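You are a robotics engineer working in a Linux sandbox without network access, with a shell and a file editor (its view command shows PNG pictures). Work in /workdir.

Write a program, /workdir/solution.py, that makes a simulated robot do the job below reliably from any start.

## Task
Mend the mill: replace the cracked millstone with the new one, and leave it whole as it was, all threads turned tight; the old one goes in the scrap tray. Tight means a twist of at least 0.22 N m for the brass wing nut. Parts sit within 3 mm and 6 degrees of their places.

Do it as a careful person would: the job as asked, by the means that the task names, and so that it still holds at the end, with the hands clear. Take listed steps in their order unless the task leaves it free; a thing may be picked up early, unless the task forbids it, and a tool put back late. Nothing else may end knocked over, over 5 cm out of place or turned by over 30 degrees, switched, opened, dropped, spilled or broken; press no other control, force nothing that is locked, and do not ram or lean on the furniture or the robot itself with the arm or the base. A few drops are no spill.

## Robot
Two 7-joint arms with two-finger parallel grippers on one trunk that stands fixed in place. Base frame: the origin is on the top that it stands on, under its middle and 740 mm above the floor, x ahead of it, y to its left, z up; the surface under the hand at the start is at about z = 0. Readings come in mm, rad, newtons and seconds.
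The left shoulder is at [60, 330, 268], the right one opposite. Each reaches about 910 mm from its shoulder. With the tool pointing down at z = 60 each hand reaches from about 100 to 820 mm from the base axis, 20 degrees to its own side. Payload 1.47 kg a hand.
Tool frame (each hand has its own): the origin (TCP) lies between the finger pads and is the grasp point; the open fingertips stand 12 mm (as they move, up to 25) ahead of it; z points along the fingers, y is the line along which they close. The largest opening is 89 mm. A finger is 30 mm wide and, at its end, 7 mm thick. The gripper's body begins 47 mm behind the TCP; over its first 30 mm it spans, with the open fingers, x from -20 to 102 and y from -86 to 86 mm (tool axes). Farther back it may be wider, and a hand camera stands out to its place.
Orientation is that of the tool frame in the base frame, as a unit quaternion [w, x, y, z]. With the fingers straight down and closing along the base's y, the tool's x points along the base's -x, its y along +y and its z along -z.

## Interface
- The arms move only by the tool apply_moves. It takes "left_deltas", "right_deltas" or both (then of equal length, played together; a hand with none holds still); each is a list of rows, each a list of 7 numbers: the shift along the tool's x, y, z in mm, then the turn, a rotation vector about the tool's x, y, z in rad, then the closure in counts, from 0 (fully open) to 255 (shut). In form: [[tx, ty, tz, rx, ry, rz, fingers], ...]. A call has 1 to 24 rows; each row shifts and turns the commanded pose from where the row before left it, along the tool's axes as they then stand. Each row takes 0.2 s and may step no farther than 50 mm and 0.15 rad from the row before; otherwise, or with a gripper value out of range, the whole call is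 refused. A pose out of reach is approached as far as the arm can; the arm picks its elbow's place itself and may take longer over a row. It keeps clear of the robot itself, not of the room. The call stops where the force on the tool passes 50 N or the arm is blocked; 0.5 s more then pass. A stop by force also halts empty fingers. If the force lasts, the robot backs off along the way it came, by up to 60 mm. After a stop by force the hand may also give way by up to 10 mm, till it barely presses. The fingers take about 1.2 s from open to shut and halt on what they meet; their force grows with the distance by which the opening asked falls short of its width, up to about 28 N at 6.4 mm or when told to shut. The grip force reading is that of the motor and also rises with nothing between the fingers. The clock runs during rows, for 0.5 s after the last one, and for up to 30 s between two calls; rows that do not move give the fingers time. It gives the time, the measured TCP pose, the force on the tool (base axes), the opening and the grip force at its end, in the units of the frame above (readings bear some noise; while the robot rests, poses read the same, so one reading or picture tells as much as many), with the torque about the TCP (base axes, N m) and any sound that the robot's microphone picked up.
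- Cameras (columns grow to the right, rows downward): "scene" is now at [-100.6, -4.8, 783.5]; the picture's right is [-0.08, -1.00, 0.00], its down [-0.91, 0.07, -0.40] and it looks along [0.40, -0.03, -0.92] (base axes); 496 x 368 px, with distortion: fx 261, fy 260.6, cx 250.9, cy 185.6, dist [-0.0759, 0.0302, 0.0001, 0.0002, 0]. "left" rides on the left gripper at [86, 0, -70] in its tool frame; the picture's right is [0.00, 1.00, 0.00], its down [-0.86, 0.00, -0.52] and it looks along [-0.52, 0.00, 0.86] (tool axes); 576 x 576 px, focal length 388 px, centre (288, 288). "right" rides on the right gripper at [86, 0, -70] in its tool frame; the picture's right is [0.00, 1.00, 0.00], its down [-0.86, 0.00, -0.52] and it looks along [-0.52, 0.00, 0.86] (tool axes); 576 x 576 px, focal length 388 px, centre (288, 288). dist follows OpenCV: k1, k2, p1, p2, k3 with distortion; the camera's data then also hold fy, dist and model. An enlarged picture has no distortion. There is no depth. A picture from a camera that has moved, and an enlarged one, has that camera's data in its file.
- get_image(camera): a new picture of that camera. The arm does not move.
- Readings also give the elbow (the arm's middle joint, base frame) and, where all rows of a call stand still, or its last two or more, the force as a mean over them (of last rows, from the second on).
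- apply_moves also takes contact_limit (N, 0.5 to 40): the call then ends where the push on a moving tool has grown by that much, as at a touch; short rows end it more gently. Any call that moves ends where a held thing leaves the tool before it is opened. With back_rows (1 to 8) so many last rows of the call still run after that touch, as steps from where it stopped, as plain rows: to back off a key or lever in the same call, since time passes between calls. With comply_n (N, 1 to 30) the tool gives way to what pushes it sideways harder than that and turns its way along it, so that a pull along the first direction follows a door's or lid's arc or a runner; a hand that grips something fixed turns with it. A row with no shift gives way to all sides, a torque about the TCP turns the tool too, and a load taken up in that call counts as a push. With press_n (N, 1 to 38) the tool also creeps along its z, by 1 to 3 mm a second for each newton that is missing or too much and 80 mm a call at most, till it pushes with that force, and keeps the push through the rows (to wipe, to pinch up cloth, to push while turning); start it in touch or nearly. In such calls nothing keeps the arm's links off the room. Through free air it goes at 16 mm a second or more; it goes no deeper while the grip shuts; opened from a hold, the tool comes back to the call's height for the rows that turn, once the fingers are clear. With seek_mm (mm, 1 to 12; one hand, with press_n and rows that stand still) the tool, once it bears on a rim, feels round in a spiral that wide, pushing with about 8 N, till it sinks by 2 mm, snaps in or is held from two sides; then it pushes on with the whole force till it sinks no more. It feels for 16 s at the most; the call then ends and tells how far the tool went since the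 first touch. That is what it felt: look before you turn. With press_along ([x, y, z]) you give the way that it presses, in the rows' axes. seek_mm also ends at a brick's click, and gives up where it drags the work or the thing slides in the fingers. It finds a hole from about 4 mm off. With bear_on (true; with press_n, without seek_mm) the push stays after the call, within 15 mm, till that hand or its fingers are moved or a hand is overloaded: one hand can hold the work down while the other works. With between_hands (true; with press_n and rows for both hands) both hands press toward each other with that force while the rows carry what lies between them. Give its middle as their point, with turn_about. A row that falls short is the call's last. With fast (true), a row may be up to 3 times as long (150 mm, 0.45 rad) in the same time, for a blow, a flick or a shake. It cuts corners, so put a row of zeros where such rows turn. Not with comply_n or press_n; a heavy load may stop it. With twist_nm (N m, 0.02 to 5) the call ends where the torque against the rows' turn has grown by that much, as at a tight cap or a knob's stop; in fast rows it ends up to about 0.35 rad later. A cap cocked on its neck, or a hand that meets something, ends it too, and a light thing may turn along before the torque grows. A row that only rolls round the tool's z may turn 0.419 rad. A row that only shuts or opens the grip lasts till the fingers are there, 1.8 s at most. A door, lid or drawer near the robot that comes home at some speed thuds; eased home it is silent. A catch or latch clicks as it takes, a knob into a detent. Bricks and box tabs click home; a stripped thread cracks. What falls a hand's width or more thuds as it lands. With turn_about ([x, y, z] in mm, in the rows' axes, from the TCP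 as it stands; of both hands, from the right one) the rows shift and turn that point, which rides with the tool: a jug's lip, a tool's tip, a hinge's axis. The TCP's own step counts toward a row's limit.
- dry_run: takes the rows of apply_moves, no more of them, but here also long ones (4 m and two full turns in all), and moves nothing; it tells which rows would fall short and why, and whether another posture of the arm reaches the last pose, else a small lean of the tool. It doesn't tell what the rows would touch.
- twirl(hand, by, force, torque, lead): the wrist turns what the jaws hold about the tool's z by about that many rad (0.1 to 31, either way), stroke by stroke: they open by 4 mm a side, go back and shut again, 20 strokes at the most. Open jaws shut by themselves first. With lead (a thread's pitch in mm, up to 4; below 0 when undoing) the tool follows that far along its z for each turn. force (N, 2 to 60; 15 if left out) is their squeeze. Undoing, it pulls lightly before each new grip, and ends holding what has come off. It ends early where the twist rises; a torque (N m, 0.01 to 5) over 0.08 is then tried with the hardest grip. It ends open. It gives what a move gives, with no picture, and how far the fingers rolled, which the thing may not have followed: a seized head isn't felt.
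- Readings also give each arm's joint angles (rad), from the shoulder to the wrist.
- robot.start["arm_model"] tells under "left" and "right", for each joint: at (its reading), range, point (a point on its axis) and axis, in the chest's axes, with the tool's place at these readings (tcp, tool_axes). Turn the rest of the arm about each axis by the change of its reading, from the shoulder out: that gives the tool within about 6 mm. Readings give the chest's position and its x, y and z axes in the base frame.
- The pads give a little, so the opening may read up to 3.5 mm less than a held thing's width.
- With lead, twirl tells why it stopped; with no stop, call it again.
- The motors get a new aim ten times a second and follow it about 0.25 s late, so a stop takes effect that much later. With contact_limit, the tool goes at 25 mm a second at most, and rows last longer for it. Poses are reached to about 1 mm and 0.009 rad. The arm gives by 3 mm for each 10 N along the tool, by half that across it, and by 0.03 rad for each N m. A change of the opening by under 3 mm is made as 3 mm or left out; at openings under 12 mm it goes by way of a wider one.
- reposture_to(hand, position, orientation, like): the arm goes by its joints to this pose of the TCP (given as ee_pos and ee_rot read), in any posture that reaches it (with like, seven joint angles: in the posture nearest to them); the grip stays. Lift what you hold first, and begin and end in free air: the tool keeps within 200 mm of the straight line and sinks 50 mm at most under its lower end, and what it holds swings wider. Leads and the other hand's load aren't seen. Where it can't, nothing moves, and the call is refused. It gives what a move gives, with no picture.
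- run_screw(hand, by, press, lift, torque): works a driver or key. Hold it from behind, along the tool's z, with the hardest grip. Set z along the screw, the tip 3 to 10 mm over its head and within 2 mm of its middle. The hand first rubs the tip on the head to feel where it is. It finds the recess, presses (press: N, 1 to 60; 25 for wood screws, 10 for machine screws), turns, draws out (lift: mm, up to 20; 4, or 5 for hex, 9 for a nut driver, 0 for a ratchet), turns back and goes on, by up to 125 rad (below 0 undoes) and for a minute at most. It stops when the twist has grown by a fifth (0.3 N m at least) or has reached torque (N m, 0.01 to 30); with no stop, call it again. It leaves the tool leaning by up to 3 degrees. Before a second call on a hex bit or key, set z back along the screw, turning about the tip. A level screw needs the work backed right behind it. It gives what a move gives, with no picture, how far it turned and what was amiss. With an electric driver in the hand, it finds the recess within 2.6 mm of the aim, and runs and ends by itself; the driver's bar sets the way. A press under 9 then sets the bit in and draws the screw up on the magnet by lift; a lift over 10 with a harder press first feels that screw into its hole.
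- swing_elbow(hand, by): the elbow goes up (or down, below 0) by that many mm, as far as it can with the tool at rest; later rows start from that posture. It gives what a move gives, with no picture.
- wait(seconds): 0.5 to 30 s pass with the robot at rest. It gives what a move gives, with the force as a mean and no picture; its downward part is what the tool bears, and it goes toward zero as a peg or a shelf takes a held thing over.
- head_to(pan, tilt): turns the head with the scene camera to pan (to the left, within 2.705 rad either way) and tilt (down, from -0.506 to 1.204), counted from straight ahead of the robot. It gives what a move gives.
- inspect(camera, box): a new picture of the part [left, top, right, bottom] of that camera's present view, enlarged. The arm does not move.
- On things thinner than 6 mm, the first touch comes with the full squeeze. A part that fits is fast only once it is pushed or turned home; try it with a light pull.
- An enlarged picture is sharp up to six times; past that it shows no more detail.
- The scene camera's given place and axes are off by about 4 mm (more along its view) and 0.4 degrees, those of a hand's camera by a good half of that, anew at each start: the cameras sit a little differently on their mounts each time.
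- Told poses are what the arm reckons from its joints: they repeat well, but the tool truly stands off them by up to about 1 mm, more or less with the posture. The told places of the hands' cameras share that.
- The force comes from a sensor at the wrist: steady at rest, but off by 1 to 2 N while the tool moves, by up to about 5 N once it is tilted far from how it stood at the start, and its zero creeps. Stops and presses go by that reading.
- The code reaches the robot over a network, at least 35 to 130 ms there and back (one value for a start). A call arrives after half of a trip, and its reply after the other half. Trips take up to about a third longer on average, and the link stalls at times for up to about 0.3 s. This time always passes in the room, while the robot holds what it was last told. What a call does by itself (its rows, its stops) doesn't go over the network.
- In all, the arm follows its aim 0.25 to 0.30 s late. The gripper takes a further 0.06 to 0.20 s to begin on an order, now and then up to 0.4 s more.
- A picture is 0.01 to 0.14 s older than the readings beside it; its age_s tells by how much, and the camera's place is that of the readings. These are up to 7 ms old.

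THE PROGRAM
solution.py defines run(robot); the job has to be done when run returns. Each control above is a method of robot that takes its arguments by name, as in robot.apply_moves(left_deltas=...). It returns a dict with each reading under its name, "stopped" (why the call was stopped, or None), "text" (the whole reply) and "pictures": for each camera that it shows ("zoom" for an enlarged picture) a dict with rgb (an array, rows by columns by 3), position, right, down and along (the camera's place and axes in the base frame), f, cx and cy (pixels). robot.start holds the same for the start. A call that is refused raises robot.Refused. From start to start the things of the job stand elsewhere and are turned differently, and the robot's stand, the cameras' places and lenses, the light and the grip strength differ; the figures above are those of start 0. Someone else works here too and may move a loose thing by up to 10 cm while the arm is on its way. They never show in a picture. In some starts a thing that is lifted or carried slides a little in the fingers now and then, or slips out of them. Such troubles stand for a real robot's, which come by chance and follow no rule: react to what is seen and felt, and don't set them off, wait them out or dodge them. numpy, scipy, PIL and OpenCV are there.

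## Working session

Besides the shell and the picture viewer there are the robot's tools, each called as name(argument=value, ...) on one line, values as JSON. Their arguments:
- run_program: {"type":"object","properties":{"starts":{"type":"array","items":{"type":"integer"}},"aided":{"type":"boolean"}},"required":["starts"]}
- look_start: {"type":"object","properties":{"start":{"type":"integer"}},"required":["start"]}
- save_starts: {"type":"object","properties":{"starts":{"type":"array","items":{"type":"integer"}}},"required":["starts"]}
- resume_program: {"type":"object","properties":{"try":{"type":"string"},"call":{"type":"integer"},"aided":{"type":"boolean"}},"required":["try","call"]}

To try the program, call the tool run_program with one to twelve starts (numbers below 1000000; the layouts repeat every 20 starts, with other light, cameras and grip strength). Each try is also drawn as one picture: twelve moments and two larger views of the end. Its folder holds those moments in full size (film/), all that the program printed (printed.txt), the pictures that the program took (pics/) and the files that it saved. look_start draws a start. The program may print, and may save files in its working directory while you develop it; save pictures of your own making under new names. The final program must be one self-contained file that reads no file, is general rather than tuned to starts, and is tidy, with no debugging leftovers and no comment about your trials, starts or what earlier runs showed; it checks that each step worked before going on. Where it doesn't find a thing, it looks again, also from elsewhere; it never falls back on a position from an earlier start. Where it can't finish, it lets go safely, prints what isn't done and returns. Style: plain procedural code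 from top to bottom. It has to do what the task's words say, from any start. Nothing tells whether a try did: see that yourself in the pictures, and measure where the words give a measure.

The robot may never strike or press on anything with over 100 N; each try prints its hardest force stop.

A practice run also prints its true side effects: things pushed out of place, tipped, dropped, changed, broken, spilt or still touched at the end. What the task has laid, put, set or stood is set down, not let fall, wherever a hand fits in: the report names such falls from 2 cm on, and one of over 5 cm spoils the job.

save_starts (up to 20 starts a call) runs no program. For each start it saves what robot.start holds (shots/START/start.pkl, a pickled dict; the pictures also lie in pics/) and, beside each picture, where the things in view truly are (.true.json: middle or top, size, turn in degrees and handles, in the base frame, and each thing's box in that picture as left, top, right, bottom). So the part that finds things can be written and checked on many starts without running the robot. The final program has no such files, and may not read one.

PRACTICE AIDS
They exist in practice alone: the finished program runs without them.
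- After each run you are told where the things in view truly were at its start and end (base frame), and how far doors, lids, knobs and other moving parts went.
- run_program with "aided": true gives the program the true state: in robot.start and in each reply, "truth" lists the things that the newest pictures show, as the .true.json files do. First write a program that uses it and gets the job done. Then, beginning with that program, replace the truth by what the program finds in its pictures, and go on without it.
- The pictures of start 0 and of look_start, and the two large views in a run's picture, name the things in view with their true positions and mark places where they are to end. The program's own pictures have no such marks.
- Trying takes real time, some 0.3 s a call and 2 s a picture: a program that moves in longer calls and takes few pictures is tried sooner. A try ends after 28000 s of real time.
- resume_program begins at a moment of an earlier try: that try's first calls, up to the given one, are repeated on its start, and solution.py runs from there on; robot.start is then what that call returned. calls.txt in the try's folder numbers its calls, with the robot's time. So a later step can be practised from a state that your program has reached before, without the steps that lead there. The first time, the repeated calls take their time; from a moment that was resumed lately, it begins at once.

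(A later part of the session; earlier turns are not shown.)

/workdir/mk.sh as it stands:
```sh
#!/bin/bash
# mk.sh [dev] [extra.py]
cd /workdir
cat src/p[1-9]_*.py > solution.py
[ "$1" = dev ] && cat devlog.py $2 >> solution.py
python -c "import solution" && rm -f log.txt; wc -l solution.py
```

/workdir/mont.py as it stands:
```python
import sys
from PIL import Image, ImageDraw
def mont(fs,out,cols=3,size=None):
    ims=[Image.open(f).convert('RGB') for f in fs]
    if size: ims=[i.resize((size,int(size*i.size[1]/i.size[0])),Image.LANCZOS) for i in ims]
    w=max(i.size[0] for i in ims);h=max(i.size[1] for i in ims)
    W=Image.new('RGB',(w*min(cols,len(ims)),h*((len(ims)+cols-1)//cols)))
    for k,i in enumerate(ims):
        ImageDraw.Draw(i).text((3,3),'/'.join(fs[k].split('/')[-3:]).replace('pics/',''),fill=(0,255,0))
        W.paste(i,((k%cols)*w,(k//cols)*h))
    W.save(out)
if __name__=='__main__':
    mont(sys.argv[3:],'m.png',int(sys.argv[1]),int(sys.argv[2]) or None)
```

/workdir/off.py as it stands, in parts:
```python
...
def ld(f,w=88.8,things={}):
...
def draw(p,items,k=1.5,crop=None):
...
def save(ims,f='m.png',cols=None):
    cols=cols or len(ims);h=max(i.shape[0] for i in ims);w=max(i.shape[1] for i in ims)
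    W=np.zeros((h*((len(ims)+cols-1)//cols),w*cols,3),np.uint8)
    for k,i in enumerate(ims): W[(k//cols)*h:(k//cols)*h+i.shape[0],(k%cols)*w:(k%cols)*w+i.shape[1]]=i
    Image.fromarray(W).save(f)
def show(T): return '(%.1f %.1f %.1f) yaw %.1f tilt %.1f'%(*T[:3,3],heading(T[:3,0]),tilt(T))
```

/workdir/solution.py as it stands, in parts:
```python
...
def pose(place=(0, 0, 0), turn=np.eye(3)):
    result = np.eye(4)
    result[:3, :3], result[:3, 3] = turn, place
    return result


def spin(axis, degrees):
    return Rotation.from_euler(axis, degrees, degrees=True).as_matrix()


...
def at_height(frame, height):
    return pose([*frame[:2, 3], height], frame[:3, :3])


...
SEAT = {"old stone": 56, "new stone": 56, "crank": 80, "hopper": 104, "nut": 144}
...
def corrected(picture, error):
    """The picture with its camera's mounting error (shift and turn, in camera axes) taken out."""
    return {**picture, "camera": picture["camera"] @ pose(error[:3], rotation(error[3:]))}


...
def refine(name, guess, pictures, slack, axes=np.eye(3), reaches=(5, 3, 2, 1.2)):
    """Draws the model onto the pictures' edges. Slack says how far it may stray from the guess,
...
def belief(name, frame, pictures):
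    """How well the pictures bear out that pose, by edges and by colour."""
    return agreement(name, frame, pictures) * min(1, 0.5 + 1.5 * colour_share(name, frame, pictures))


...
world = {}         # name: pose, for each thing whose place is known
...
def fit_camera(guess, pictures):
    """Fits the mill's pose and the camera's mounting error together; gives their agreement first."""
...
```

View /workdir/runs/033_start14/film.png

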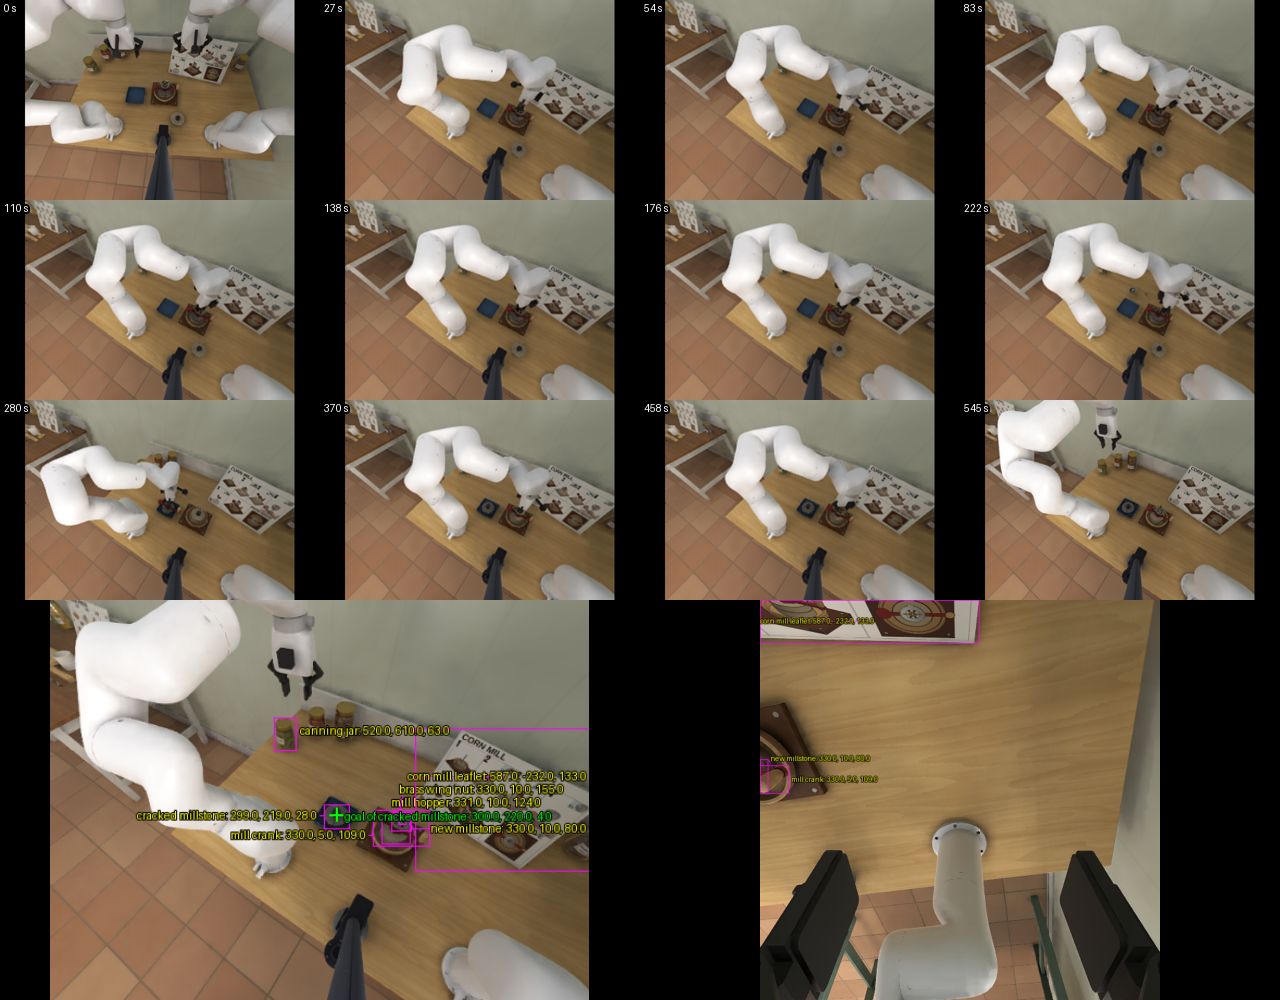

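```bash
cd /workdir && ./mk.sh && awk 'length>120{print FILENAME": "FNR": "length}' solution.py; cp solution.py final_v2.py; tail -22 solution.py
```

```text
1481 solution.py

def run(robot):
    for record in (world, last_seen, held):
        record.clear()
    state.update({"robot": robot, "readings": robot.start, "hand": "left", "closure": {"left": 0, "right": 0},
                  "camera error": {}, "mill as seen": {}, "failed poses": [], "makeshift": False,
                  "bare table": np.zeros((len(MAP_X), len(MAP_Y)), bool)})
    for number, (_, *step) in enumerate(STEPS):
        try:
            persist(*step)
        except Stuck as trouble:
            print(f"Stopped: {trouble}. Not done: {'; '.join(words for words, *_ in STEPS[number:])}.")
            break
    else:
        print("The mill is mended and the cracked stone is in the scrap tray.")
    try:
        if held:
            persist(lambda: held and put_on_table(next(iter(held))), tries=3)
        if "mill" in world:
            persist(rest, tries=2)
    except Stuck as trouble:
        print(f"The hand could not be put away: {trouble}.")
```

run_program(starts=[84,80,81,82,85,88,89,90,91,92,94,95], aided=false)

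```text
start 84: the program ran to its end; ended at 539 s after 334 calls; force stops 1, the hardest at 57 N; side effects: none; picture: runs/037_start84/film.png
truly, at the start (base frame, mm): new millstone middle [120.0, -153.0, 24.0], turned 51.0 degrees; mill crank middle [330.0, 55.0, 109.0], turned -90.0 degrees; mill hopper middle [330.0, 60.0, 124.0], turned -90.0 degrees; brass wing nut middle [330.0, 60.0, 155.0], turned -90.0 degrees; cracked millstone middle [330.0, 60.0, 80.0], turned -90.0 degrees; scrap tray top [300.0, 270.0, 4.0], turned -90.0 degrees; scrap tray middle [300.0, 270.0, 11.0], turned -90.0 degrees
truly, at the end (base frame, mm): new millstone middle [330.0, 60.0, 80.0], turned -32.0 degrees; mill crank middle [330.0, 54.0, 109.0], turned -90.0 degrees; mill hopper middle [330.0, 61.0, 124.0], turned -90.0 degrees; brass wing nut middle [330.0, 60.0, 155.0], turned -112.0 degrees; cracked millstone middle [301.0, 271.0, 28.0], turned -90.0 degrees; scrap tray top [300.0, 270.0, 4.0], turned -90.0 degrees; canning jar middle [520.0, 660.0, 63.0], turned -104.0 degrees
Trying again: the nut does not turn.
The mill is mended and the cracked stone is in the scrap tray.

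start 80: the program ran to its end; ended at 570 s after 330 calls; force stops 0; side effects: none; picture: runs/037_start80/film.png
truly, at the start (base frame, mm): new millstone middle [130.0, -194.0, 24.0], turned 179.0 degrees; mill crank middle [280.0, 55.0, 109.0], turned -90.0 degrees; mill hopper middle [280.0, 60.0, 124.0], turned -90.0 degrees; brass wing nut middle [280.0, 60.0, 155.0], turned -90.0 degrees; cracked millstone middle [280.0, 60.0, 80.0], turned -90.0 degrees; scrap tray top [250.0, 270.0, 4.0], turned -90.0 degrees; corn mill leaflet middle [500.0, -77.0, 133.0], turned -101.0 degrees; scrap tray middle [250.0, 270.0, 11.0], turned -90.0 degrees
truly, at the end (base frame, mm): new millstone middle [280.0, 60.0, 80.0], turned -150.0 degrees; mill crank middle [279.0, 54.0, 109.0], turned -91.0 degrees; mill hopper middle [280.0, 60.0, 124.0], turned -90.0 degrees; brass wing nut middle [280.0, 60.0, 155.0], turned -117.0 degrees; cracked millstone middle [250.0, 271.0, 28.0], turned -90.0 degrees; scrap tray top [250.0, 270.0, 4.0], turned -90.0 degrees; canning jar middle [470.0, 660.0, 63.0], turned -104.0 degrees; canning jar middle [650.0, 460.0, 84.0], turned -76.0 degrees; canning jar middle [610.0, 580.0, 63.0], turned -90.0 degrees; corn mill leaflet middle [500.0, -77.0, 133.0], turned -101.0 degrees
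The mill is mended and the cracked stone is in the scrap tray.

start 81: the program ran to its end; ended at 515 s after 320 calls; force stops 0; side effects: none; picture: runs/037_start81/film.png
truly, at the start (base frame, mm): new millstone middle [217.0, -197.0, 24.0], turned -64.0 degrees; mill crank middle [330.0, 5.0, 109.0], turned -90.0 degrees; mill hopper middle [330.0, 10.0, 124.0], turned -90.0 degrees; brass wing nut middle [330.0, 10.0, 155.0], turned -90.0 degrees; cracked millstone middle [330.0, 10.0, 80.0], turned -90.0 degrees; scrap tray top [300.0, 220.0, 4.0], turned -90.0 degrees; scrap tray middle [300.0, 220.0, 11.0], turned -90.0 degrees; corn mill leaflet middle [560.0, -304.0, 133.0], turned -82.0 degrees
truly, at the end (base frame, mm): new millstone middle [330.0, 11.0, 80.0], turned -30.0 degrees; mill crank middle [330.0, 5.0, 109.0], turned -92.0 degrees; mill hopper middle [330.0, 10.0, 124.0], turned -90.0 degrees; brass wing nut middle [330.0, 10.0, 155.0], turned -119.0 degrees; cracked millstone middle [300.0, 217.0, 28.0], turned -91.0 degrees; scrap tray top [300.0, 220.0, 4.0], turned -90.0 degrees; corn mill leaflet middle [560.0, -304.0, 133.0], turned -82.0 degrees; canning jar middle [520.0, 610.0, 63.0], turned -104.0 degrees
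The mill is mended and the cracked stone is in the scrap tray.

start 82: the program ran to its end; ended at 560 s after 335 calls; force stops 0; side effects: none; picture: runs/037_start82/film.png
truly, at the start (base frame, mm): new millstone middle [331.0, -303.0, 24.0], turned -38.0 degrees; mill crank middle [330.0, -45.0, 109.0], turned -90.0 degrees; mill hopper middle [330.0, -40.0, 124.0], turned -90.0 degrees; brass wing nut middle [330.0, -40.0, 155.0], turned -90.0 degrees; cracked millstone middle [330.0, -40.0, 80.0], turned -90.0 degrees; scrap tray top [300.0, 170.0, 4.0], turned -90.0 degrees; corn mill leaflet middle [577.0, -253.0, 133.0], turned -100.0 degrees; scrap tray middle [300.0, 170.0, 11.0], turned -90.0 degrees
truly, at the end (base frame, mm): new millstone middle [330.0, -39.0, 80.0], turned 30.0 degrees; mill crank middle [331.0, -45.0, 109.0], turned -88.0 degrees; mill hopper middle [330.0, -40.0, 124.0], turned -90.0 degrees; brass wing nut middle [330.0, -40.0, 155.0], turned -119.0 degrees; cracked millstone middle [301.0, 169.0, 28.0], turned -90.0 degrees; scrap tray top [300.0, 170.0, 4.0], turned -90.0 degrees; corn mill leaflet middle [577.0, -253.0, 133.0], turned -100.0 degrees; canning jar middle [520.0, 560.0, 63.0], turned -104.0 degrees
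The mill is mended and the cracked stone is in the scrap tray.

start 85: the program ran to its end; ended at 557 s after 332 calls; force stops 0; side effects: none; picture: runs/037_start85/film.png
truly, at the start (base frame, mm): new millstone middle [296.0, -345.0, 24.0], turned -82.0 degrees; mill crank middle [330.0, -95.0, 109.0], turned -90.0 degrees; mill hopper middle [330.0, -90.0, 124.0], turned -90.0 degrees; brass wing nut middle [330.0, -90.0, 155.0], turned -90.0 degrees; cracked millstone middle [330.0, -90.0, 80.0], turned -90.0 degrees; scrap tray top [300.0, 120.0, 4.0], turned -90.0 degrees; corn mill leaflet middle [562.0, -402.0, 133.0], turned -100.0 degrees; scrap tray middle [300.0, 120.0, 11.0], turned -90.0 degrees
truly, at the end (base frame, mm): new millstone middle [329.0, -90.0, 80.0], turned -90.0 degrees; mill crank middle [329.0, -95.0, 109.0], turned -90.0 degrees; mill hopper middle [330.0, -90.0, 124.0], turned -90.0 degrees; brass wing nut middle [330.0, -90.0, 155.0], turned -113.0 degrees; cracked millstone middle [299.0, 120.0, 28.0], turned -90.0 degrees; scrap tray top [300.0, 120.0, 4.0], turned -90.0 degrees; corn mill leaflet middle [562.0, -402.0, 133.0], turned -100.0 degrees; canning jar middle [520.0, 510.0, 63.0], turned -104.0 degrees
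Trying again: the hopper does not go down onto its seat.
The mill is mended and the cracked stone is in the scrap tray.

start 88: the program ran to its end; ended at 547 s after 321 calls; force stops 0; side effects: none; picture: runs/037_start88/film.png
truly, at the start (base frame, mm): new millstone middle [217.0, -140.0, 24.0], turned -99.0 degrees; mill crank middle [280.0, 55.0, 109.0], turned -90.0 degrees; mill hopper middle [280.0, 60.0, 124.0], turned -90.0 degrees; brass wing nut middle [280.0, 60.0, 155.0], turned -90.0 degrees; cracked millstone middle [280.0, 60.0, 80.0], turned -90.0 degrees; scrap tray top [250.0, 270.0, 4.0], turned -90.0 degrees; corn mill leaflet middle [524.0, -51.0, 133.0], turned -79.0 degrees; scrap tray middle [250.0, 270.0, 11.0], turned -90.0 degrees; canning jar middle [650.0, 460.0, 84.0], turned -76.0 degrees
truly, at the end (base frame, mm): new millstone middle [281.0, 60.0, 80.0], turned -91.0 degrees; mill crank middle [269.0, 54.0, 118.0], turned -87.0 degrees; mill hopper middle [281.0, 61.0, 124.0], turned -90.0 degrees; brass wing nut middle [280.0, 60.0, 155.0], turned -120.0 degrees; cracked millstone middle [249.0, 270.0, 28.0], turned -90.0 degrees; scrap tray top [250.0, 270.0, 4.0], turned -90.0 degrees; canning jar middle [470.0, 660.0, 63.0], turned -104.0 degrees; canning jar middle [650.0, 460.0, 84.0], turned -76.0 degrees; canning jar middle [610.0, 580.0, 63.0], turned -90.0 degrees
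Stopped: the crank does not sit as it did. Not done: check the work.

start 89: the program ran to its end; ended at 527 s after 318 calls; force stops 0; side effects: none; picture: runs/037_start89/film.png
truly, at the start (base frame, mm): new millstone middle [81.0, -127.0, 24.0], turned -10.0 degrees; mill crank middle [330.0, 5.0, 109.0], turned -90.0 degrees; mill hopper middle [330.0, 10.0, 124.0], turned -90.0 degrees; brass wing nut middle [330.0, 10.0, 155.0], turned -90.0 degrees; cracked millstone middle [330.0, 10.0, 80.0], turned -90.0 degrees; scrap tray top [300.0, 220.0, 4.0], turned -90.0 degrees; scrap tray middle [300.0, 220.0, 11.0], turned -90.0 degrees; canning jar middle [700.0, 410.0, 84.0], turned -76.0 degrees
truly, at the end (base frame, mm): new millstone middle [329.0, 10.0, 80.0], turned -30.0 degrees; mill crank middle [329.0, 5.0, 109.0], turned -90.0 degrees; mill hopper middle [329.0, 10.0, 124.0], turned -90.0 degrees; brass wing nut middle [330.0, 10.0, 155.0], turned -115.0 degrees; cracked millstone middle [300.0, 220.0, 28.0], turned -90.0 degrees; scrap tray top [300.0, 220.0, 4.0], turned -90.0 degrees; canning jar middle [520.0, 610.0, 63.0], turned -104.0 degrees; corn mill leaflet middle [644.0, -275.0, 133.0], turned -92.0 degrees
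The mill is mended and the cracked stone is in the scrap tray.

start 90: the program ran to its end; ended at 538 s after 314 calls; force stops 0; side effects: none; picture: runs/037_start90/film.png
truly, at the start (base frame, mm): new millstone middle [302.0, -66.0, 24.0], turned 86.0 degrees; mill crank middle [280.0, 105.0, 109.0], turned -90.0 degrees; mill hopper middle [280.0, 110.0, 124.0], turned -90.0 degrees; brass wing nut middle [280.0, 110.0, 155.0], turned -90.0 degrees; cracked millstone middle [280.0, 110.0, 80.0], turned -90.0 degrees; scrap tray top [250.0, 320.0, 4.0], turned -90.0 degrees; corn mill leaflet middle [492.0, -145.0, 133.0], turned -98.0 degrees; scrap tray middle [250.0, 320.0, 11.0], turned -90.0 degrees
truly, at the end (base frame, mm): new millstone middle [280.0, 110.0, 80.0], turned 150.0 degrees; mill crank middle [281.0, 104.0, 109.0], turned -89.0 degrees; mill hopper middle [280.0, 110.0, 124.0], turned -90.0 degrees; brass wing nut middle [280.0, 110.0, 155.0], turned -113.0 degrees; cracked millstone middle [251.0, 320.0, 28.0], turned -90.0 degrees; scrap tray top [250.0, 320.0, 4.0], turned -90.0 degrees; corn mill leaflet middle [492.0, -145.0, 133.0], turned -98.0 degrees; canning jar middle [470.0, 710.0, 63.0], turned -104.0 degrees; canning jar middle [650.0, 510.0, 84.0], turned -76.0 degrees; canning jar middle [610.0, 630.0, 63.0], turned -90.0 degrees
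The mill is mended and the cracked stone is in the scrap tray.

start 91: the program ran to its end; ended at 528 s after 319 calls; force stops 0; side effects: none; picture: runs/037_start91/film.png
truly, at the start (base frame, mm): new millstone middle [391.0, -77.0, 24.0], turned 70.0 degrees; mill crank middle [280.0, 105.0, 109.0], turned -90.0 degrees; mill hopper middle [280.0, 110.0, 124.0], turned -90.0 degrees; brass wing nut middle [280.0, 110.0, 155.0], turned -90.0 degrees; cracked millstone middle [280.0, 110.0, 80.0], turned -90.0 degrees; scrap tray top [250.0, 320.0, 4.0], turned -90.0 degrees; corn mill leaflet middle [617.0, -26.0, 133.0], turned -90.0 degrees; scrap tray middle [250.0, 320.0, 11.0], turned -90.0 degrees
truly, at the end (base frame, mm): new millstone middle [280.0, 109.0, 80.0], turned 87.0 degrees; mill crank middle [279.0, 104.0, 109.0], turned -92.0 degrees; mill hopper middle [280.0, 110.0, 124.0], turned -90.0 degrees; brass wing nut middle [280.0, 110.0, 155.0], turned -117.0 degrees; cracked millstone middle [249.0, 320.0, 28.0], turned -89.0 degrees; scrap tray top [250.0, 320.0, 4.0], turned -90.0 degrees; canning jar middle [470.0, 710.0, 63.0], turned -104.0 degrees; canning jar middle [650.0, 510.0, 84.0], turned -76.0 degrees; canning jar middle [610.0, 630.0, 63.0], turned -90.0 degrees
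The mill is mended and the cracked stone is in the scrap tray.

start 92: the program ran to its end; ended at 643 s after 379 calls; force stops 0; side effects: none; picture: runs/037_start92/film.png
truly, at the start (base frame, mm): new millstone middle [156.0, -191.0, 24.0], turned -54.0 degrees; mill crank middle [280.0, 5.0, 109.0], turned -90.0 degrees; mill hopper middle [280.0, 10.0, 124.0], turned -90.0 degrees; brass wing nut middle [280.0, 10.0, 155.0], turned -90.0 degrees; cracked millstone middle [280.0, 10.0, 80.0], turned -90.0 degrees; scrap tray top [250.0, 220.0, 4.0], turned -90.0 degrees; scrap tray middle [250.0, 220.0, 11.0], turned -90.0 degrees; corn mill leaflet middle [570.0, -246.0, 133.0], turned -96.0 degrees
truly, at the end (base frame, mm): new millstone middle [280.0, 10.0, 80.0], turned -149.0 degrees; mill crank middle [280.0, 5.0, 109.0], turned -89.0 degrees; mill hopper middle [280.0, 10.0, 124.0], turned -90.0 degrees; brass wing nut middle [280.0, 10.0, 155.0], turned 61.0 degrees; cracked millstone middle [249.0, 220.0, 28.0], turned -90.0 degrees; scrap tray top [250.0, 220.0, 4.0], turned -90.0 degrees; corn mill leaflet middle [570.0, -246.0, 133.0], turned -96.0 degrees; canning jar middle [470.0, 610.0, 63.0], turned -104.0 degrees; canning jar middle [650.0, 410.0, 84.0], turned -76.0 degrees; canning jar middle [610.0, 530.0, 63.0], turned -90.0 degrees
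Trying again: the nut slipped out of the fingers.
Trying again: the nut had fallen and had to be stood up first.
The mill is mended and the cracked stone is in the scrap tray.

start 94: the program ran to its end; ended at 535 s after 318 calls; force stops 0; side effects: none; picture: runs/037_start94/film.png
truly, at the start (base frame, mm): new millstone middle [142.0, -87.0, 24.0], turned -26.0 degrees; mill crank middle [330.0, 5.0, 109.0], turned -90.0 degrees; mill hopper middle [330.0, 10.0, 124.0], turned -90.0 degrees; brass wing nut middle [330.0, 10.0, 155.0], turned -90.0 degrees; cracked millstone middle [330.0, 10.0, 80.0], turned -90.0 degrees; scrap tray top [300.0, 220.0, 4.0], turned -90.0 degrees; scrap tray middle [300.0, 220.0, 11.0], turned -90.0 degrees; corn mill leaflet middle [587.0, -232.0, 133.0], turned -101.0 degrees
truly, at the end (base frame, mm): new millstone middle [330.0, 10.0, 80.0], turned -31.0 degrees; mill crank middle [331.0, 4.0, 109.0], turned -91.0 degrees; mill hopper middle [329.0, 10.0, 124.0], turned -90.0 degrees; brass wing nut middle [330.0, 10.0, 155.0], turned -118.0 degrees; cracked millstone middle [299.0, 219.0, 28.0], turned -90.0 degrees; scrap tray top [300.0, 220.0, 4.0], turned -90.0 degrees; corn mill leaflet middle [587.0, -232.0, 133.0], turned -101.0 degrees; canning jar middle [520.0, 610.0, 63.0], turned -104.0 degrees
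The mill is mended and the cracked stone is in the scrap tray.

start 95: the program ran to its end; ended at 522 s after 317 calls; force stops 0; side effects: none; picture: runs/037_start95/film.png
truly, at the start (base frame, mm): new millstone middle [210.0, -203.0, 24.0], turned 88.0 degrees; mill crank middle [230.0, -45.0, 109.0], turned -90.0 degrees; mill hopper middle [230.0, -40.0, 124.0], turned -90.0 degrees; brass wing nut middle [230.0, -40.0, 155.0], turned -90.0 degrees; cracked millstone middle [230.0, -40.0, 80.0], turned -90.0 degrees; scrap tray top [200.0, 170.0, 4.0], turned -90.0 degrees; corn mill leaflet middle [506.0, -194.0, 133.0], turned -107.0 degrees; scrap tray middle [200.0, 170.0, 11.0], turned -90.0 degrees
truly, at the end (base frame, mm): new millstone middle [230.0, -40.0, 80.0], turned 89.0 degrees; mill crank middle [231.0, -46.0, 109.0], turned -89.0 degrees; mill hopper middle [230.0, -40.0, 124.0], turned -89.0 degrees; brass wing nut middle [230.0, -40.0, 155.0], turned -117.0 degrees; cracked millstone middle [200.0, 170.0, 28.0], turned -89.0 degrees; scrap tray top [200.0, 170.0, 4.0], turned -90.0 degrees; canning jar middle [600.0, 360.0, 84.0], turned -76.0 degrees; canning jar middle [420.0, 560.0, 63.0], turned -104.0 degrees; canning jar middle [560.0, 480.0, 63.0], turned -90.0 degrees; corn mill leaflet middle [506.0, -194.0, 133.0], turned -107.0 degrees; canning jar middle [540.0, -640.0, 63.0], turned -104.0 degrees
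The mill is mended and the cracked stone is in the scrap tray.
```

```bash
cd /workdir; ls runs/037_start88/pics | grep png | tr '\n' ' '; echo; grep -n "get_image" runs/037_start88/calls.txt | awk '{print $1,$2}' | cut -d: -f2 | tr '\n' ';'; echo; sed -n 165,215p runs/037_start88/calls.txt | tr '\n' ';'
```

```text
000_left.png 000_right.png 000_scene.png 002_zoom.png 003_zoom.png 013_zoom.png 014_zoom.png 015_zoom.png 018_zoom.png 020_zoom.png 025_left.png 028_left.png 032_left.png 035_left.png 039_left.png 043_left.png 133_left.png 138_left.png 142_left.png 145_left.png 153_left.png 159_left.png 162_left.png 166_left.png 172_left.png 178_left.png 182_left.png 186_left.png 192_left.png 201_left.png 204_left.png 208_left.png 214_left.png 223_left.png 226_left.png 229_left.png 237_left.png 246_left.png 249_left.png 252_left.png 260_left.png 269_left.png 272_left.png 276_left.png 357_left.png 360_left.png 364_left.png 
21 27.9;24 31.8;27 35.9;30 40.1;33 48.9;36 52.8;107 186.6;112 194.1;115 199.9;118 204.0;125 219.8;130 227.2;133 233.1;136 237.3;142 248.2;147 255.4;151 262.8;154 266.9;160 276.3;168 289.4;171 293.9;174 297.9;180 307.0;188 317.2;191 323.8;194 327.7;201 339.3;209 350.6;212 355.6;215 359.7;222 371.4;231 386.3;234 388.2;237 392.1;313 533.9;316 536.0;319 541.7;
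165 286.0 s apply_moves;166 287.6 s apply_moves;167 289.3 s apply_moves;168 289.4 s get_image;169 290.2 s dry_run;170 293.8 s apply_moves;171 293.9 s get_image;172 295.4 s apply_moves;173 297.8 s apply_moves;174 297.9 s get_image;175 299.0 s apply_moves;176 300.6 s apply_moves;177 302.3 s apply_moves;178 302.4 s dry_run;179 306.9 s apply_moves;180 307.0 s get_image;181 309.1 s apply_moves;182 310.2 s apply_moves;183 311.2 s apply_moves;184 312.9 s apply_moves;185 313.9 s apply_moves;186 315.5 s apply_moves;187 317.2 s apply_moves;188 317.2 s get_image;189 318.5 s dry_run;190 323.7 s apply_moves;191 323.8 s get_image;192 325.2 s apply_moves;193 327.6 s apply_moves;194 327.7 s get_image;195 328.7 s apply_moves;196 330.4 s apply_moves;197 332.0 s apply_moves;198 332.1 s dry_run;199 337.7 s apply_moves;200 339.2 s apply_moves;201 339.3 s get_image;202 340.6 s apply_moves;203 341.6 s apply_moves;204 342.7 s apply_moves;205 344.3 s apply_moves;206 347.2 s apply_moves;207 348.8 s apply_moves;208 350.5 s apply_moves;209 350.6 s get_image;210 351.0 s dry_run;211 355.5 s apply_moves;212 355.6 s get_image;213 357.2 s apply_moves;214 359.6 s apply_moves;215 359.7 s get_image;
```

View /workdir/runs/037_start88/film.png

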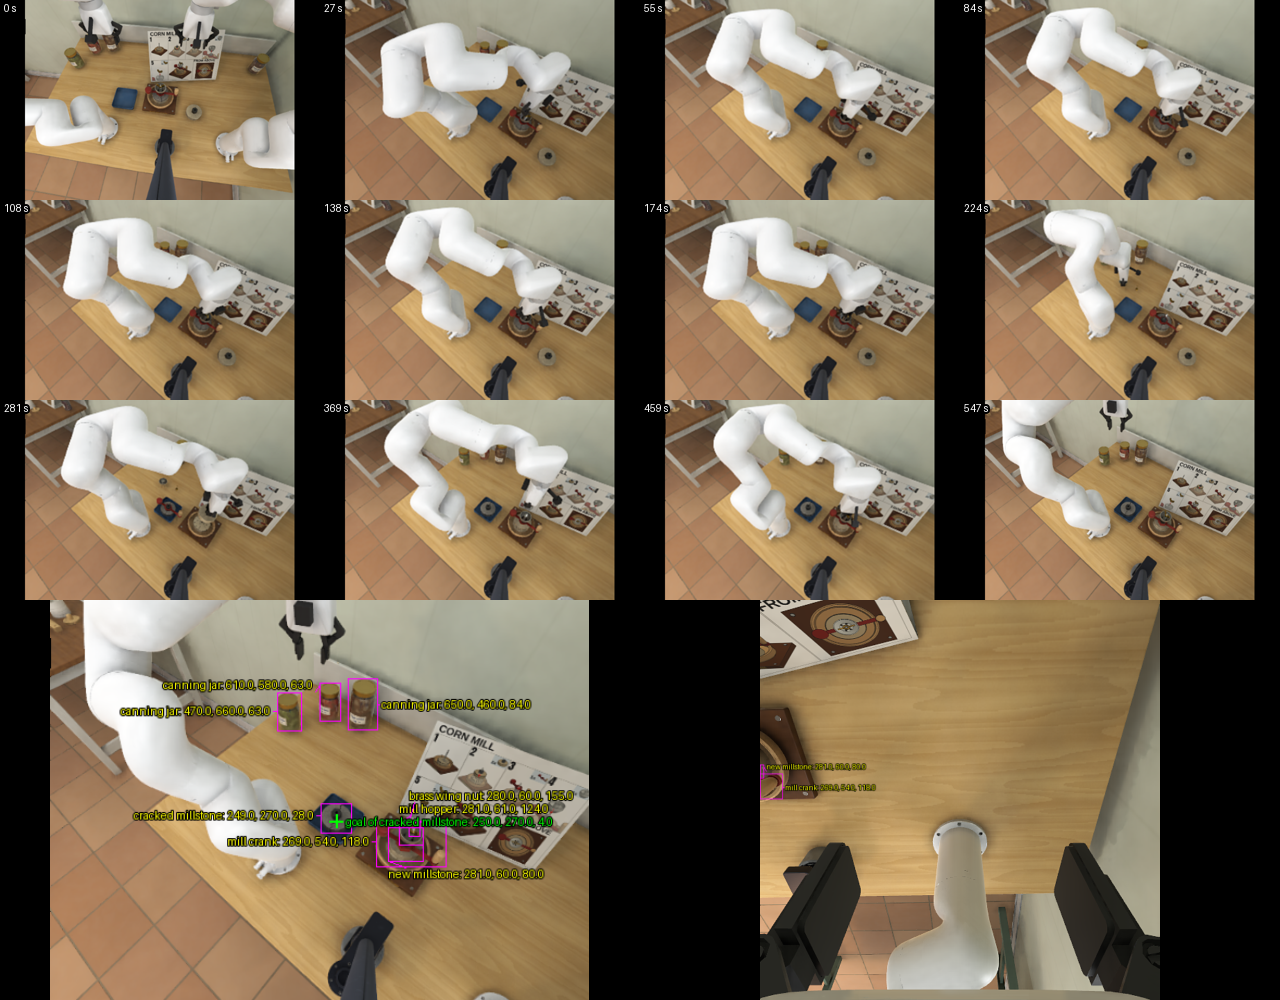

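```bash
cd /workdir && python mont.py 3 480 runs/037_start88/pics/{201,208,214,223,246,357}_left.png && echo ok
```

```text
ok
```

View /workdir/m.png

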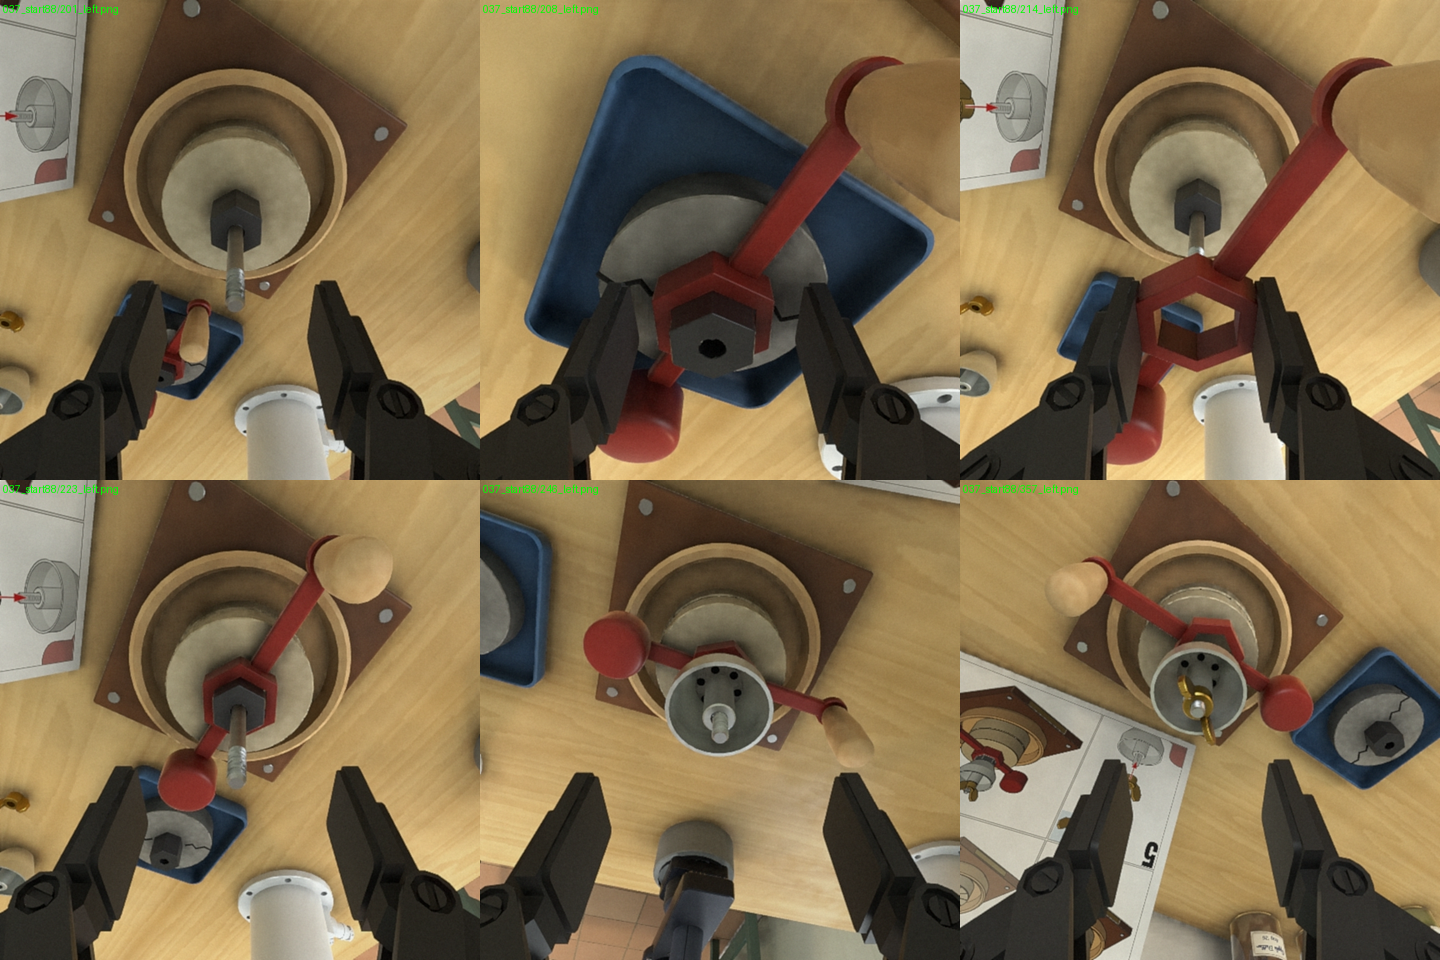

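```bash
cd /workdir && cat > offstate.py <<'EOF'
# rebuild calibration of a clean run from its saved pictures
import glob,json,re,time,sys
import solution as S, numpy as np
from off import ld,show,draw,save
np.set_printoptions(precision=2,suppress=True,linewidth=200)
def cal(d,xy):
    S.world.clear();S.world['mill']=S.pose([*xy,0])
    for n in ('old stone','crank','hopper'): S.world[n]=S.at_height(S.world['mill'],S.SEAT[n])
    F=[f for f in sorted(glob.glob(d+'/pics/*_left.png')) if '000_' not in f][:4]
    P=[ld(f,88.8,S.world) for f in F]
    a,T,e=S.fit_camera(S.world['mill'],P)
    return e,T
def pic(d,k,e,w,things): return S.corrected(ld('%s/pics/%03d_left'%(d,k),w,things),e)
EOF
cat > t23.py <<'EOF'
from offstate import *
d='runs/037_start88';e,M=cal(d,(280,60));print(e,show(M))
th={'mill':M,'new stone':S.at_height(M,56)}
p=pic(d,201,e,56,th);print('stone',show(S.refine('new stone',th['new stone'],[p],[2,2,1,.5,.5,5])))
p=pic(d,214,e,42,th);print('tool',show(p['tool']));T=S.refine('crank',S.at_height(M,174),[p],[3,3,3,3,3,3]);print('held',show(T),S.belief('crank',T,[p]),(S.inv(p['tool'])@T)[:3,3])
p=pic(d,223,e,70,th);print('tool',show(p['tool']))
T0=S.refine('crank',S.at_height(M,80),[p],[2,2,1,.5,.5,5]);print('seated',show(T0),S.belief('crank',T0,[p]))
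for dz in (0,5,10):
  for r in (-15,0,15):
    T=S.refine('crank',S.pose([*M[:2,3],80+dz],S.spin('y',r)),[p],[2,2,5,5,10,5]);print(dz,r,show(T),'%.2f'%S.belief('crank',T,[p]),T[:3,2])
EOF
python t23.py; for s in 84 85; do echo == $s; awk '{printf "%s %s %s; ", $1,$2,substr($4,1,3)}' runs/037_start$s/calls.txt | fold -w 4000 | head -2 | cut -c1-10; done; sed -n 33,75p runs/037_start84/calls.txt | awk '{printf "%s %s %s; ", $1,$2,substr($4,1,3)}'; echo; grep -n get_image runs/037_start84/calls.txt | awk '{print $1,$2}' | cut -d: -f2 | head -14| tr '\n' ';'; echo;  sed -n 190,250p runs/037_start85/calls.txt | awk '{printf "%s %s %s; ", $1,$2,substr($4,1,3)}'
```

```text
[ 0.91 -0.24 -2.75 -0.    0.   -0.  ] (278.8 59.1 0.0) yaw 0.1 tilt 0.0
stone (278.9 58.0 56.5) yaw -0.6 tilt 0.6
tool (277.7 58.5 201.8) yaw -59.8 tilt 179.5
held (278.0 58.2 177.4) yaw 0.3 tilt 0.2 0.7036689453125886 [ 0.48  0.07 24.42]
tool (277.7 59.7 185.2) yaw -60.8 tilt 179.0
seated (278.6 58.9 80.4) yaw -1.4 tilt 1.0 0.6282605282622581
0 -15 (278.4 59.4 79.1) yaw -1.7 tilt 2.7 0.62 [-0.04 -0.02  1.  ]
0 0 (278.5 59.0 79.9) yaw -1.5 tilt 1.4 0.63 [-0.02 -0.01  1.  ]
0 15 (275.4 61.0 75.9) yaw -0.8 tilt 19.4 0.41 [ 0.33 -0.06  0.94]
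5 -15 (279.5 59.5 80.5) yaw -1.5 tilt 9.5 0.48 [-0.16  0.    0.99]
5 0 (278.5 59.0 79.9) yaw -1.5 tilt 1.4 0.64 [-0.02 -0.01  1.  ]
5 15 (275.9 60.8 76.2) yaw -0.8 tilt 11.4 0.49 [ 0.19 -0.05  0.98]
10 -15 (280.5 59.8 83.8) yaw -1.2 tilt 17.2 0.32 [-0.3   0.    0.96]
10 0 (278.6 58.9 80.3) yaw -1.4 tilt 1.2 0.63 [-0.02 -0.01  1.  ]
10 15 (278.4 57.6 88.1) yaw -0.0 tilt 11.4 0.33 [0.18 0.08 0.98]
== 84
1 1.2 hea;
 app; 280 
== 85
1 1.3 hea;
9 app; 280
33 47.9 app; 34 48.0 get; 35 49.3 app; 36 51.9 app; 37 52.0 get; 38 52.9 app; 39 54.5 app; 40 56.5 app; 41 58.1 app; 42 60.3 app; 43 61.3 app; 44 63.1 app; 45 65.3 app; 46 66.9 app; 47 69.1 app; 48 70.1 app; 49 71.9 app; 50 74.1 app; 51 75.7 app; 52 77.9 app; 53 78.9 app; 54 80.7 app; 55 82.9 app; 56 84.9 app; 57 87.1 app; 58 88.1 app; 59 89.9 app; 60 92.1 app; 61 93.7 app; 62 96.0 app; 63 97.0 app; 64 98.8 app; 65 101.0 app; 66 102.6 app; 67 105.0 app; 68 106.0 app; 69 107.8 app; 70 110.0 app; 71 111.6 app; 72 113.9 app; 73 114.9 app; 74 116.7 app; 75 118.9 app; 
22 27.6;25 31.2;28 35.2;31 39.4;34 48.0;37 52.0;108 179.6;113 186.7;116 192.0;119 196.0;125 211.0;130 218.1;133 223.4;136 227.3;
190 311.9 get; 191 313.2 app; 192 315.8 app; 193 315.9 get; 194 316.8 app; 195 318.4 app; 196 320.0 app; 197 320.1 dry; 198 324.5 app; 199 324.6 get; 200 325.7 app; 201 326.7 app; 202 327.6 app; 203 328.8 app; 204 335.3 app; 205 336.5 app; 206 353.7 app; 207 354.9 app; 208 359.1 app; 209 361.5 app; 210 361.6 dry; 211 363.2 app; 212 363.2 get; 213 364.3 app; 214 365.3 app; 215 366.3 app; 216 367.9 app; 217 370.7 app; 218 372.3 app; 219 373.9 app; 220 373.9 get; 221 374.4 dry; 222 378.6 app; 223 378.7 get; 224 380.3 app; 225 382.7 app; 226 382.8 get; 227 383.8 app; 228 385.6 app; 229 387.0 app; 230 387.1 dry; 231 391.1 app; 232 391.2 get; 233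 392.3 app; 234 393.3 app; 235 394.3 app; 236 395.7 app; 237 398.7 app; 238 399.5 app; 239 400.9 app; 240 402.5 app; 241 402.5 get; 242 402.8 dry; 243 404.6 app; 244 404.6 get; 245 405.9 app; 246 408.5 app; 247 408.5 get; 248 409.4 app; 249 411.0 app; 250 412.6 app; 
```

```bash
cd /workdir && cat > t24.py <<'EOF'
from offstate import *
d='runs/037_start88';e,M=cal(d,(280,60))
ims=[]
for k,w in ((223,70),(237,53),(246,81),(260,17),(269,45),(272,40),(276,40),(357,52),(360,52)):
    th={'mill':M,'new stone':S.at_height(M,56)}
    if k>240: th['hopper']=S.at_height(M,104)
    p=pic(d,k,e,w,th)
    fits=[S.refine('crank',S.pose([*M[:2,3],80+dz],S.spin('y',r)),[p],[2,2,5,5,10,5]) for dz in (0,5,10) for r in (-20,-10,0,10)]
    T=max(fits,key=lambda T:S.belief('crank',T,[p]))
    print(k,'tool',show(p['tool']),'| crank',show(T),'%.2f'%S.belief('crank',T,[p]),T[:3,2])
    ims.append(cv2.resize(draw(p,{'crank':T},k=1),(480,480)) if 0 else draw(p,{'crank':T},k=0.85))
save(ims[1:7],cols=3)
EOF
sed -i '1a import cv2' t24.py; python t24.py
```

```text
223 tool (277.7 59.7 185.2) yaw -60.8 tilt 179.0 | crank (278.4 59.3 79.5) yaw -1.6 tilt 1.8 0.64 [-0.03 -0.02  1.  ]
237 tool (275.2 58.8 231.9) yaw 18.1 tilt 179.7 | crank (278.6 58.7 79.9) yaw -1.3 tilt 0.8 0.57 [-0.01  0.    1.  ]
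246 tool (276.9 59.7 215.0) yaw 18.6 tilt 179.7 | crank (278.4 58.8 79.8) yaw -1.3 tilt 0.2 0.53 [-0.  0.  1.]
260 tool (278.0 58.6 198.2) yaw -89.3 tilt 179.3 | crank (278.6 58.6 82.3) yaw -1.4 tilt 0.5 0.42 [-0.01  0.    1.  ]
269 tool (278.2 61.7 245.5) yaw -87.8 tilt 177.8 | crank (278.5 59.0 80.9) yaw -1.3 tilt 0.4 0.63 [-0.01 -0.    1.  ]
272 tool (277.6 59.0 251.2) yaw -89.3 tilt 179.7 | crank (278.2 58.8 81.1) yaw -1.3 tilt 0.1 0.55 [ 0. -0.  1.]
276 tool (277.2 58.9 176.9) yaw -88.7 tilt 179.5 | crank (278.6 58.1 82.0) yaw -1.1 tilt 1.1 0.57 [-0.01  0.01  1.  ]
357 tool (279.4 60.4 238.8) yaw -143.4 tilt 179.5 | crank (279.0 58.2 87.8) yaw 2.8 tilt 17.0 0.36 [-0.29  0.02  0.96]
360 tool (278.7 59.2 248.6) yaw -141.4 tilt 179.5 | crank (276.7 58.6 95.3) yaw 3.0 tilt 15.3 0.36 [-0.26  0.03  0.96]
```

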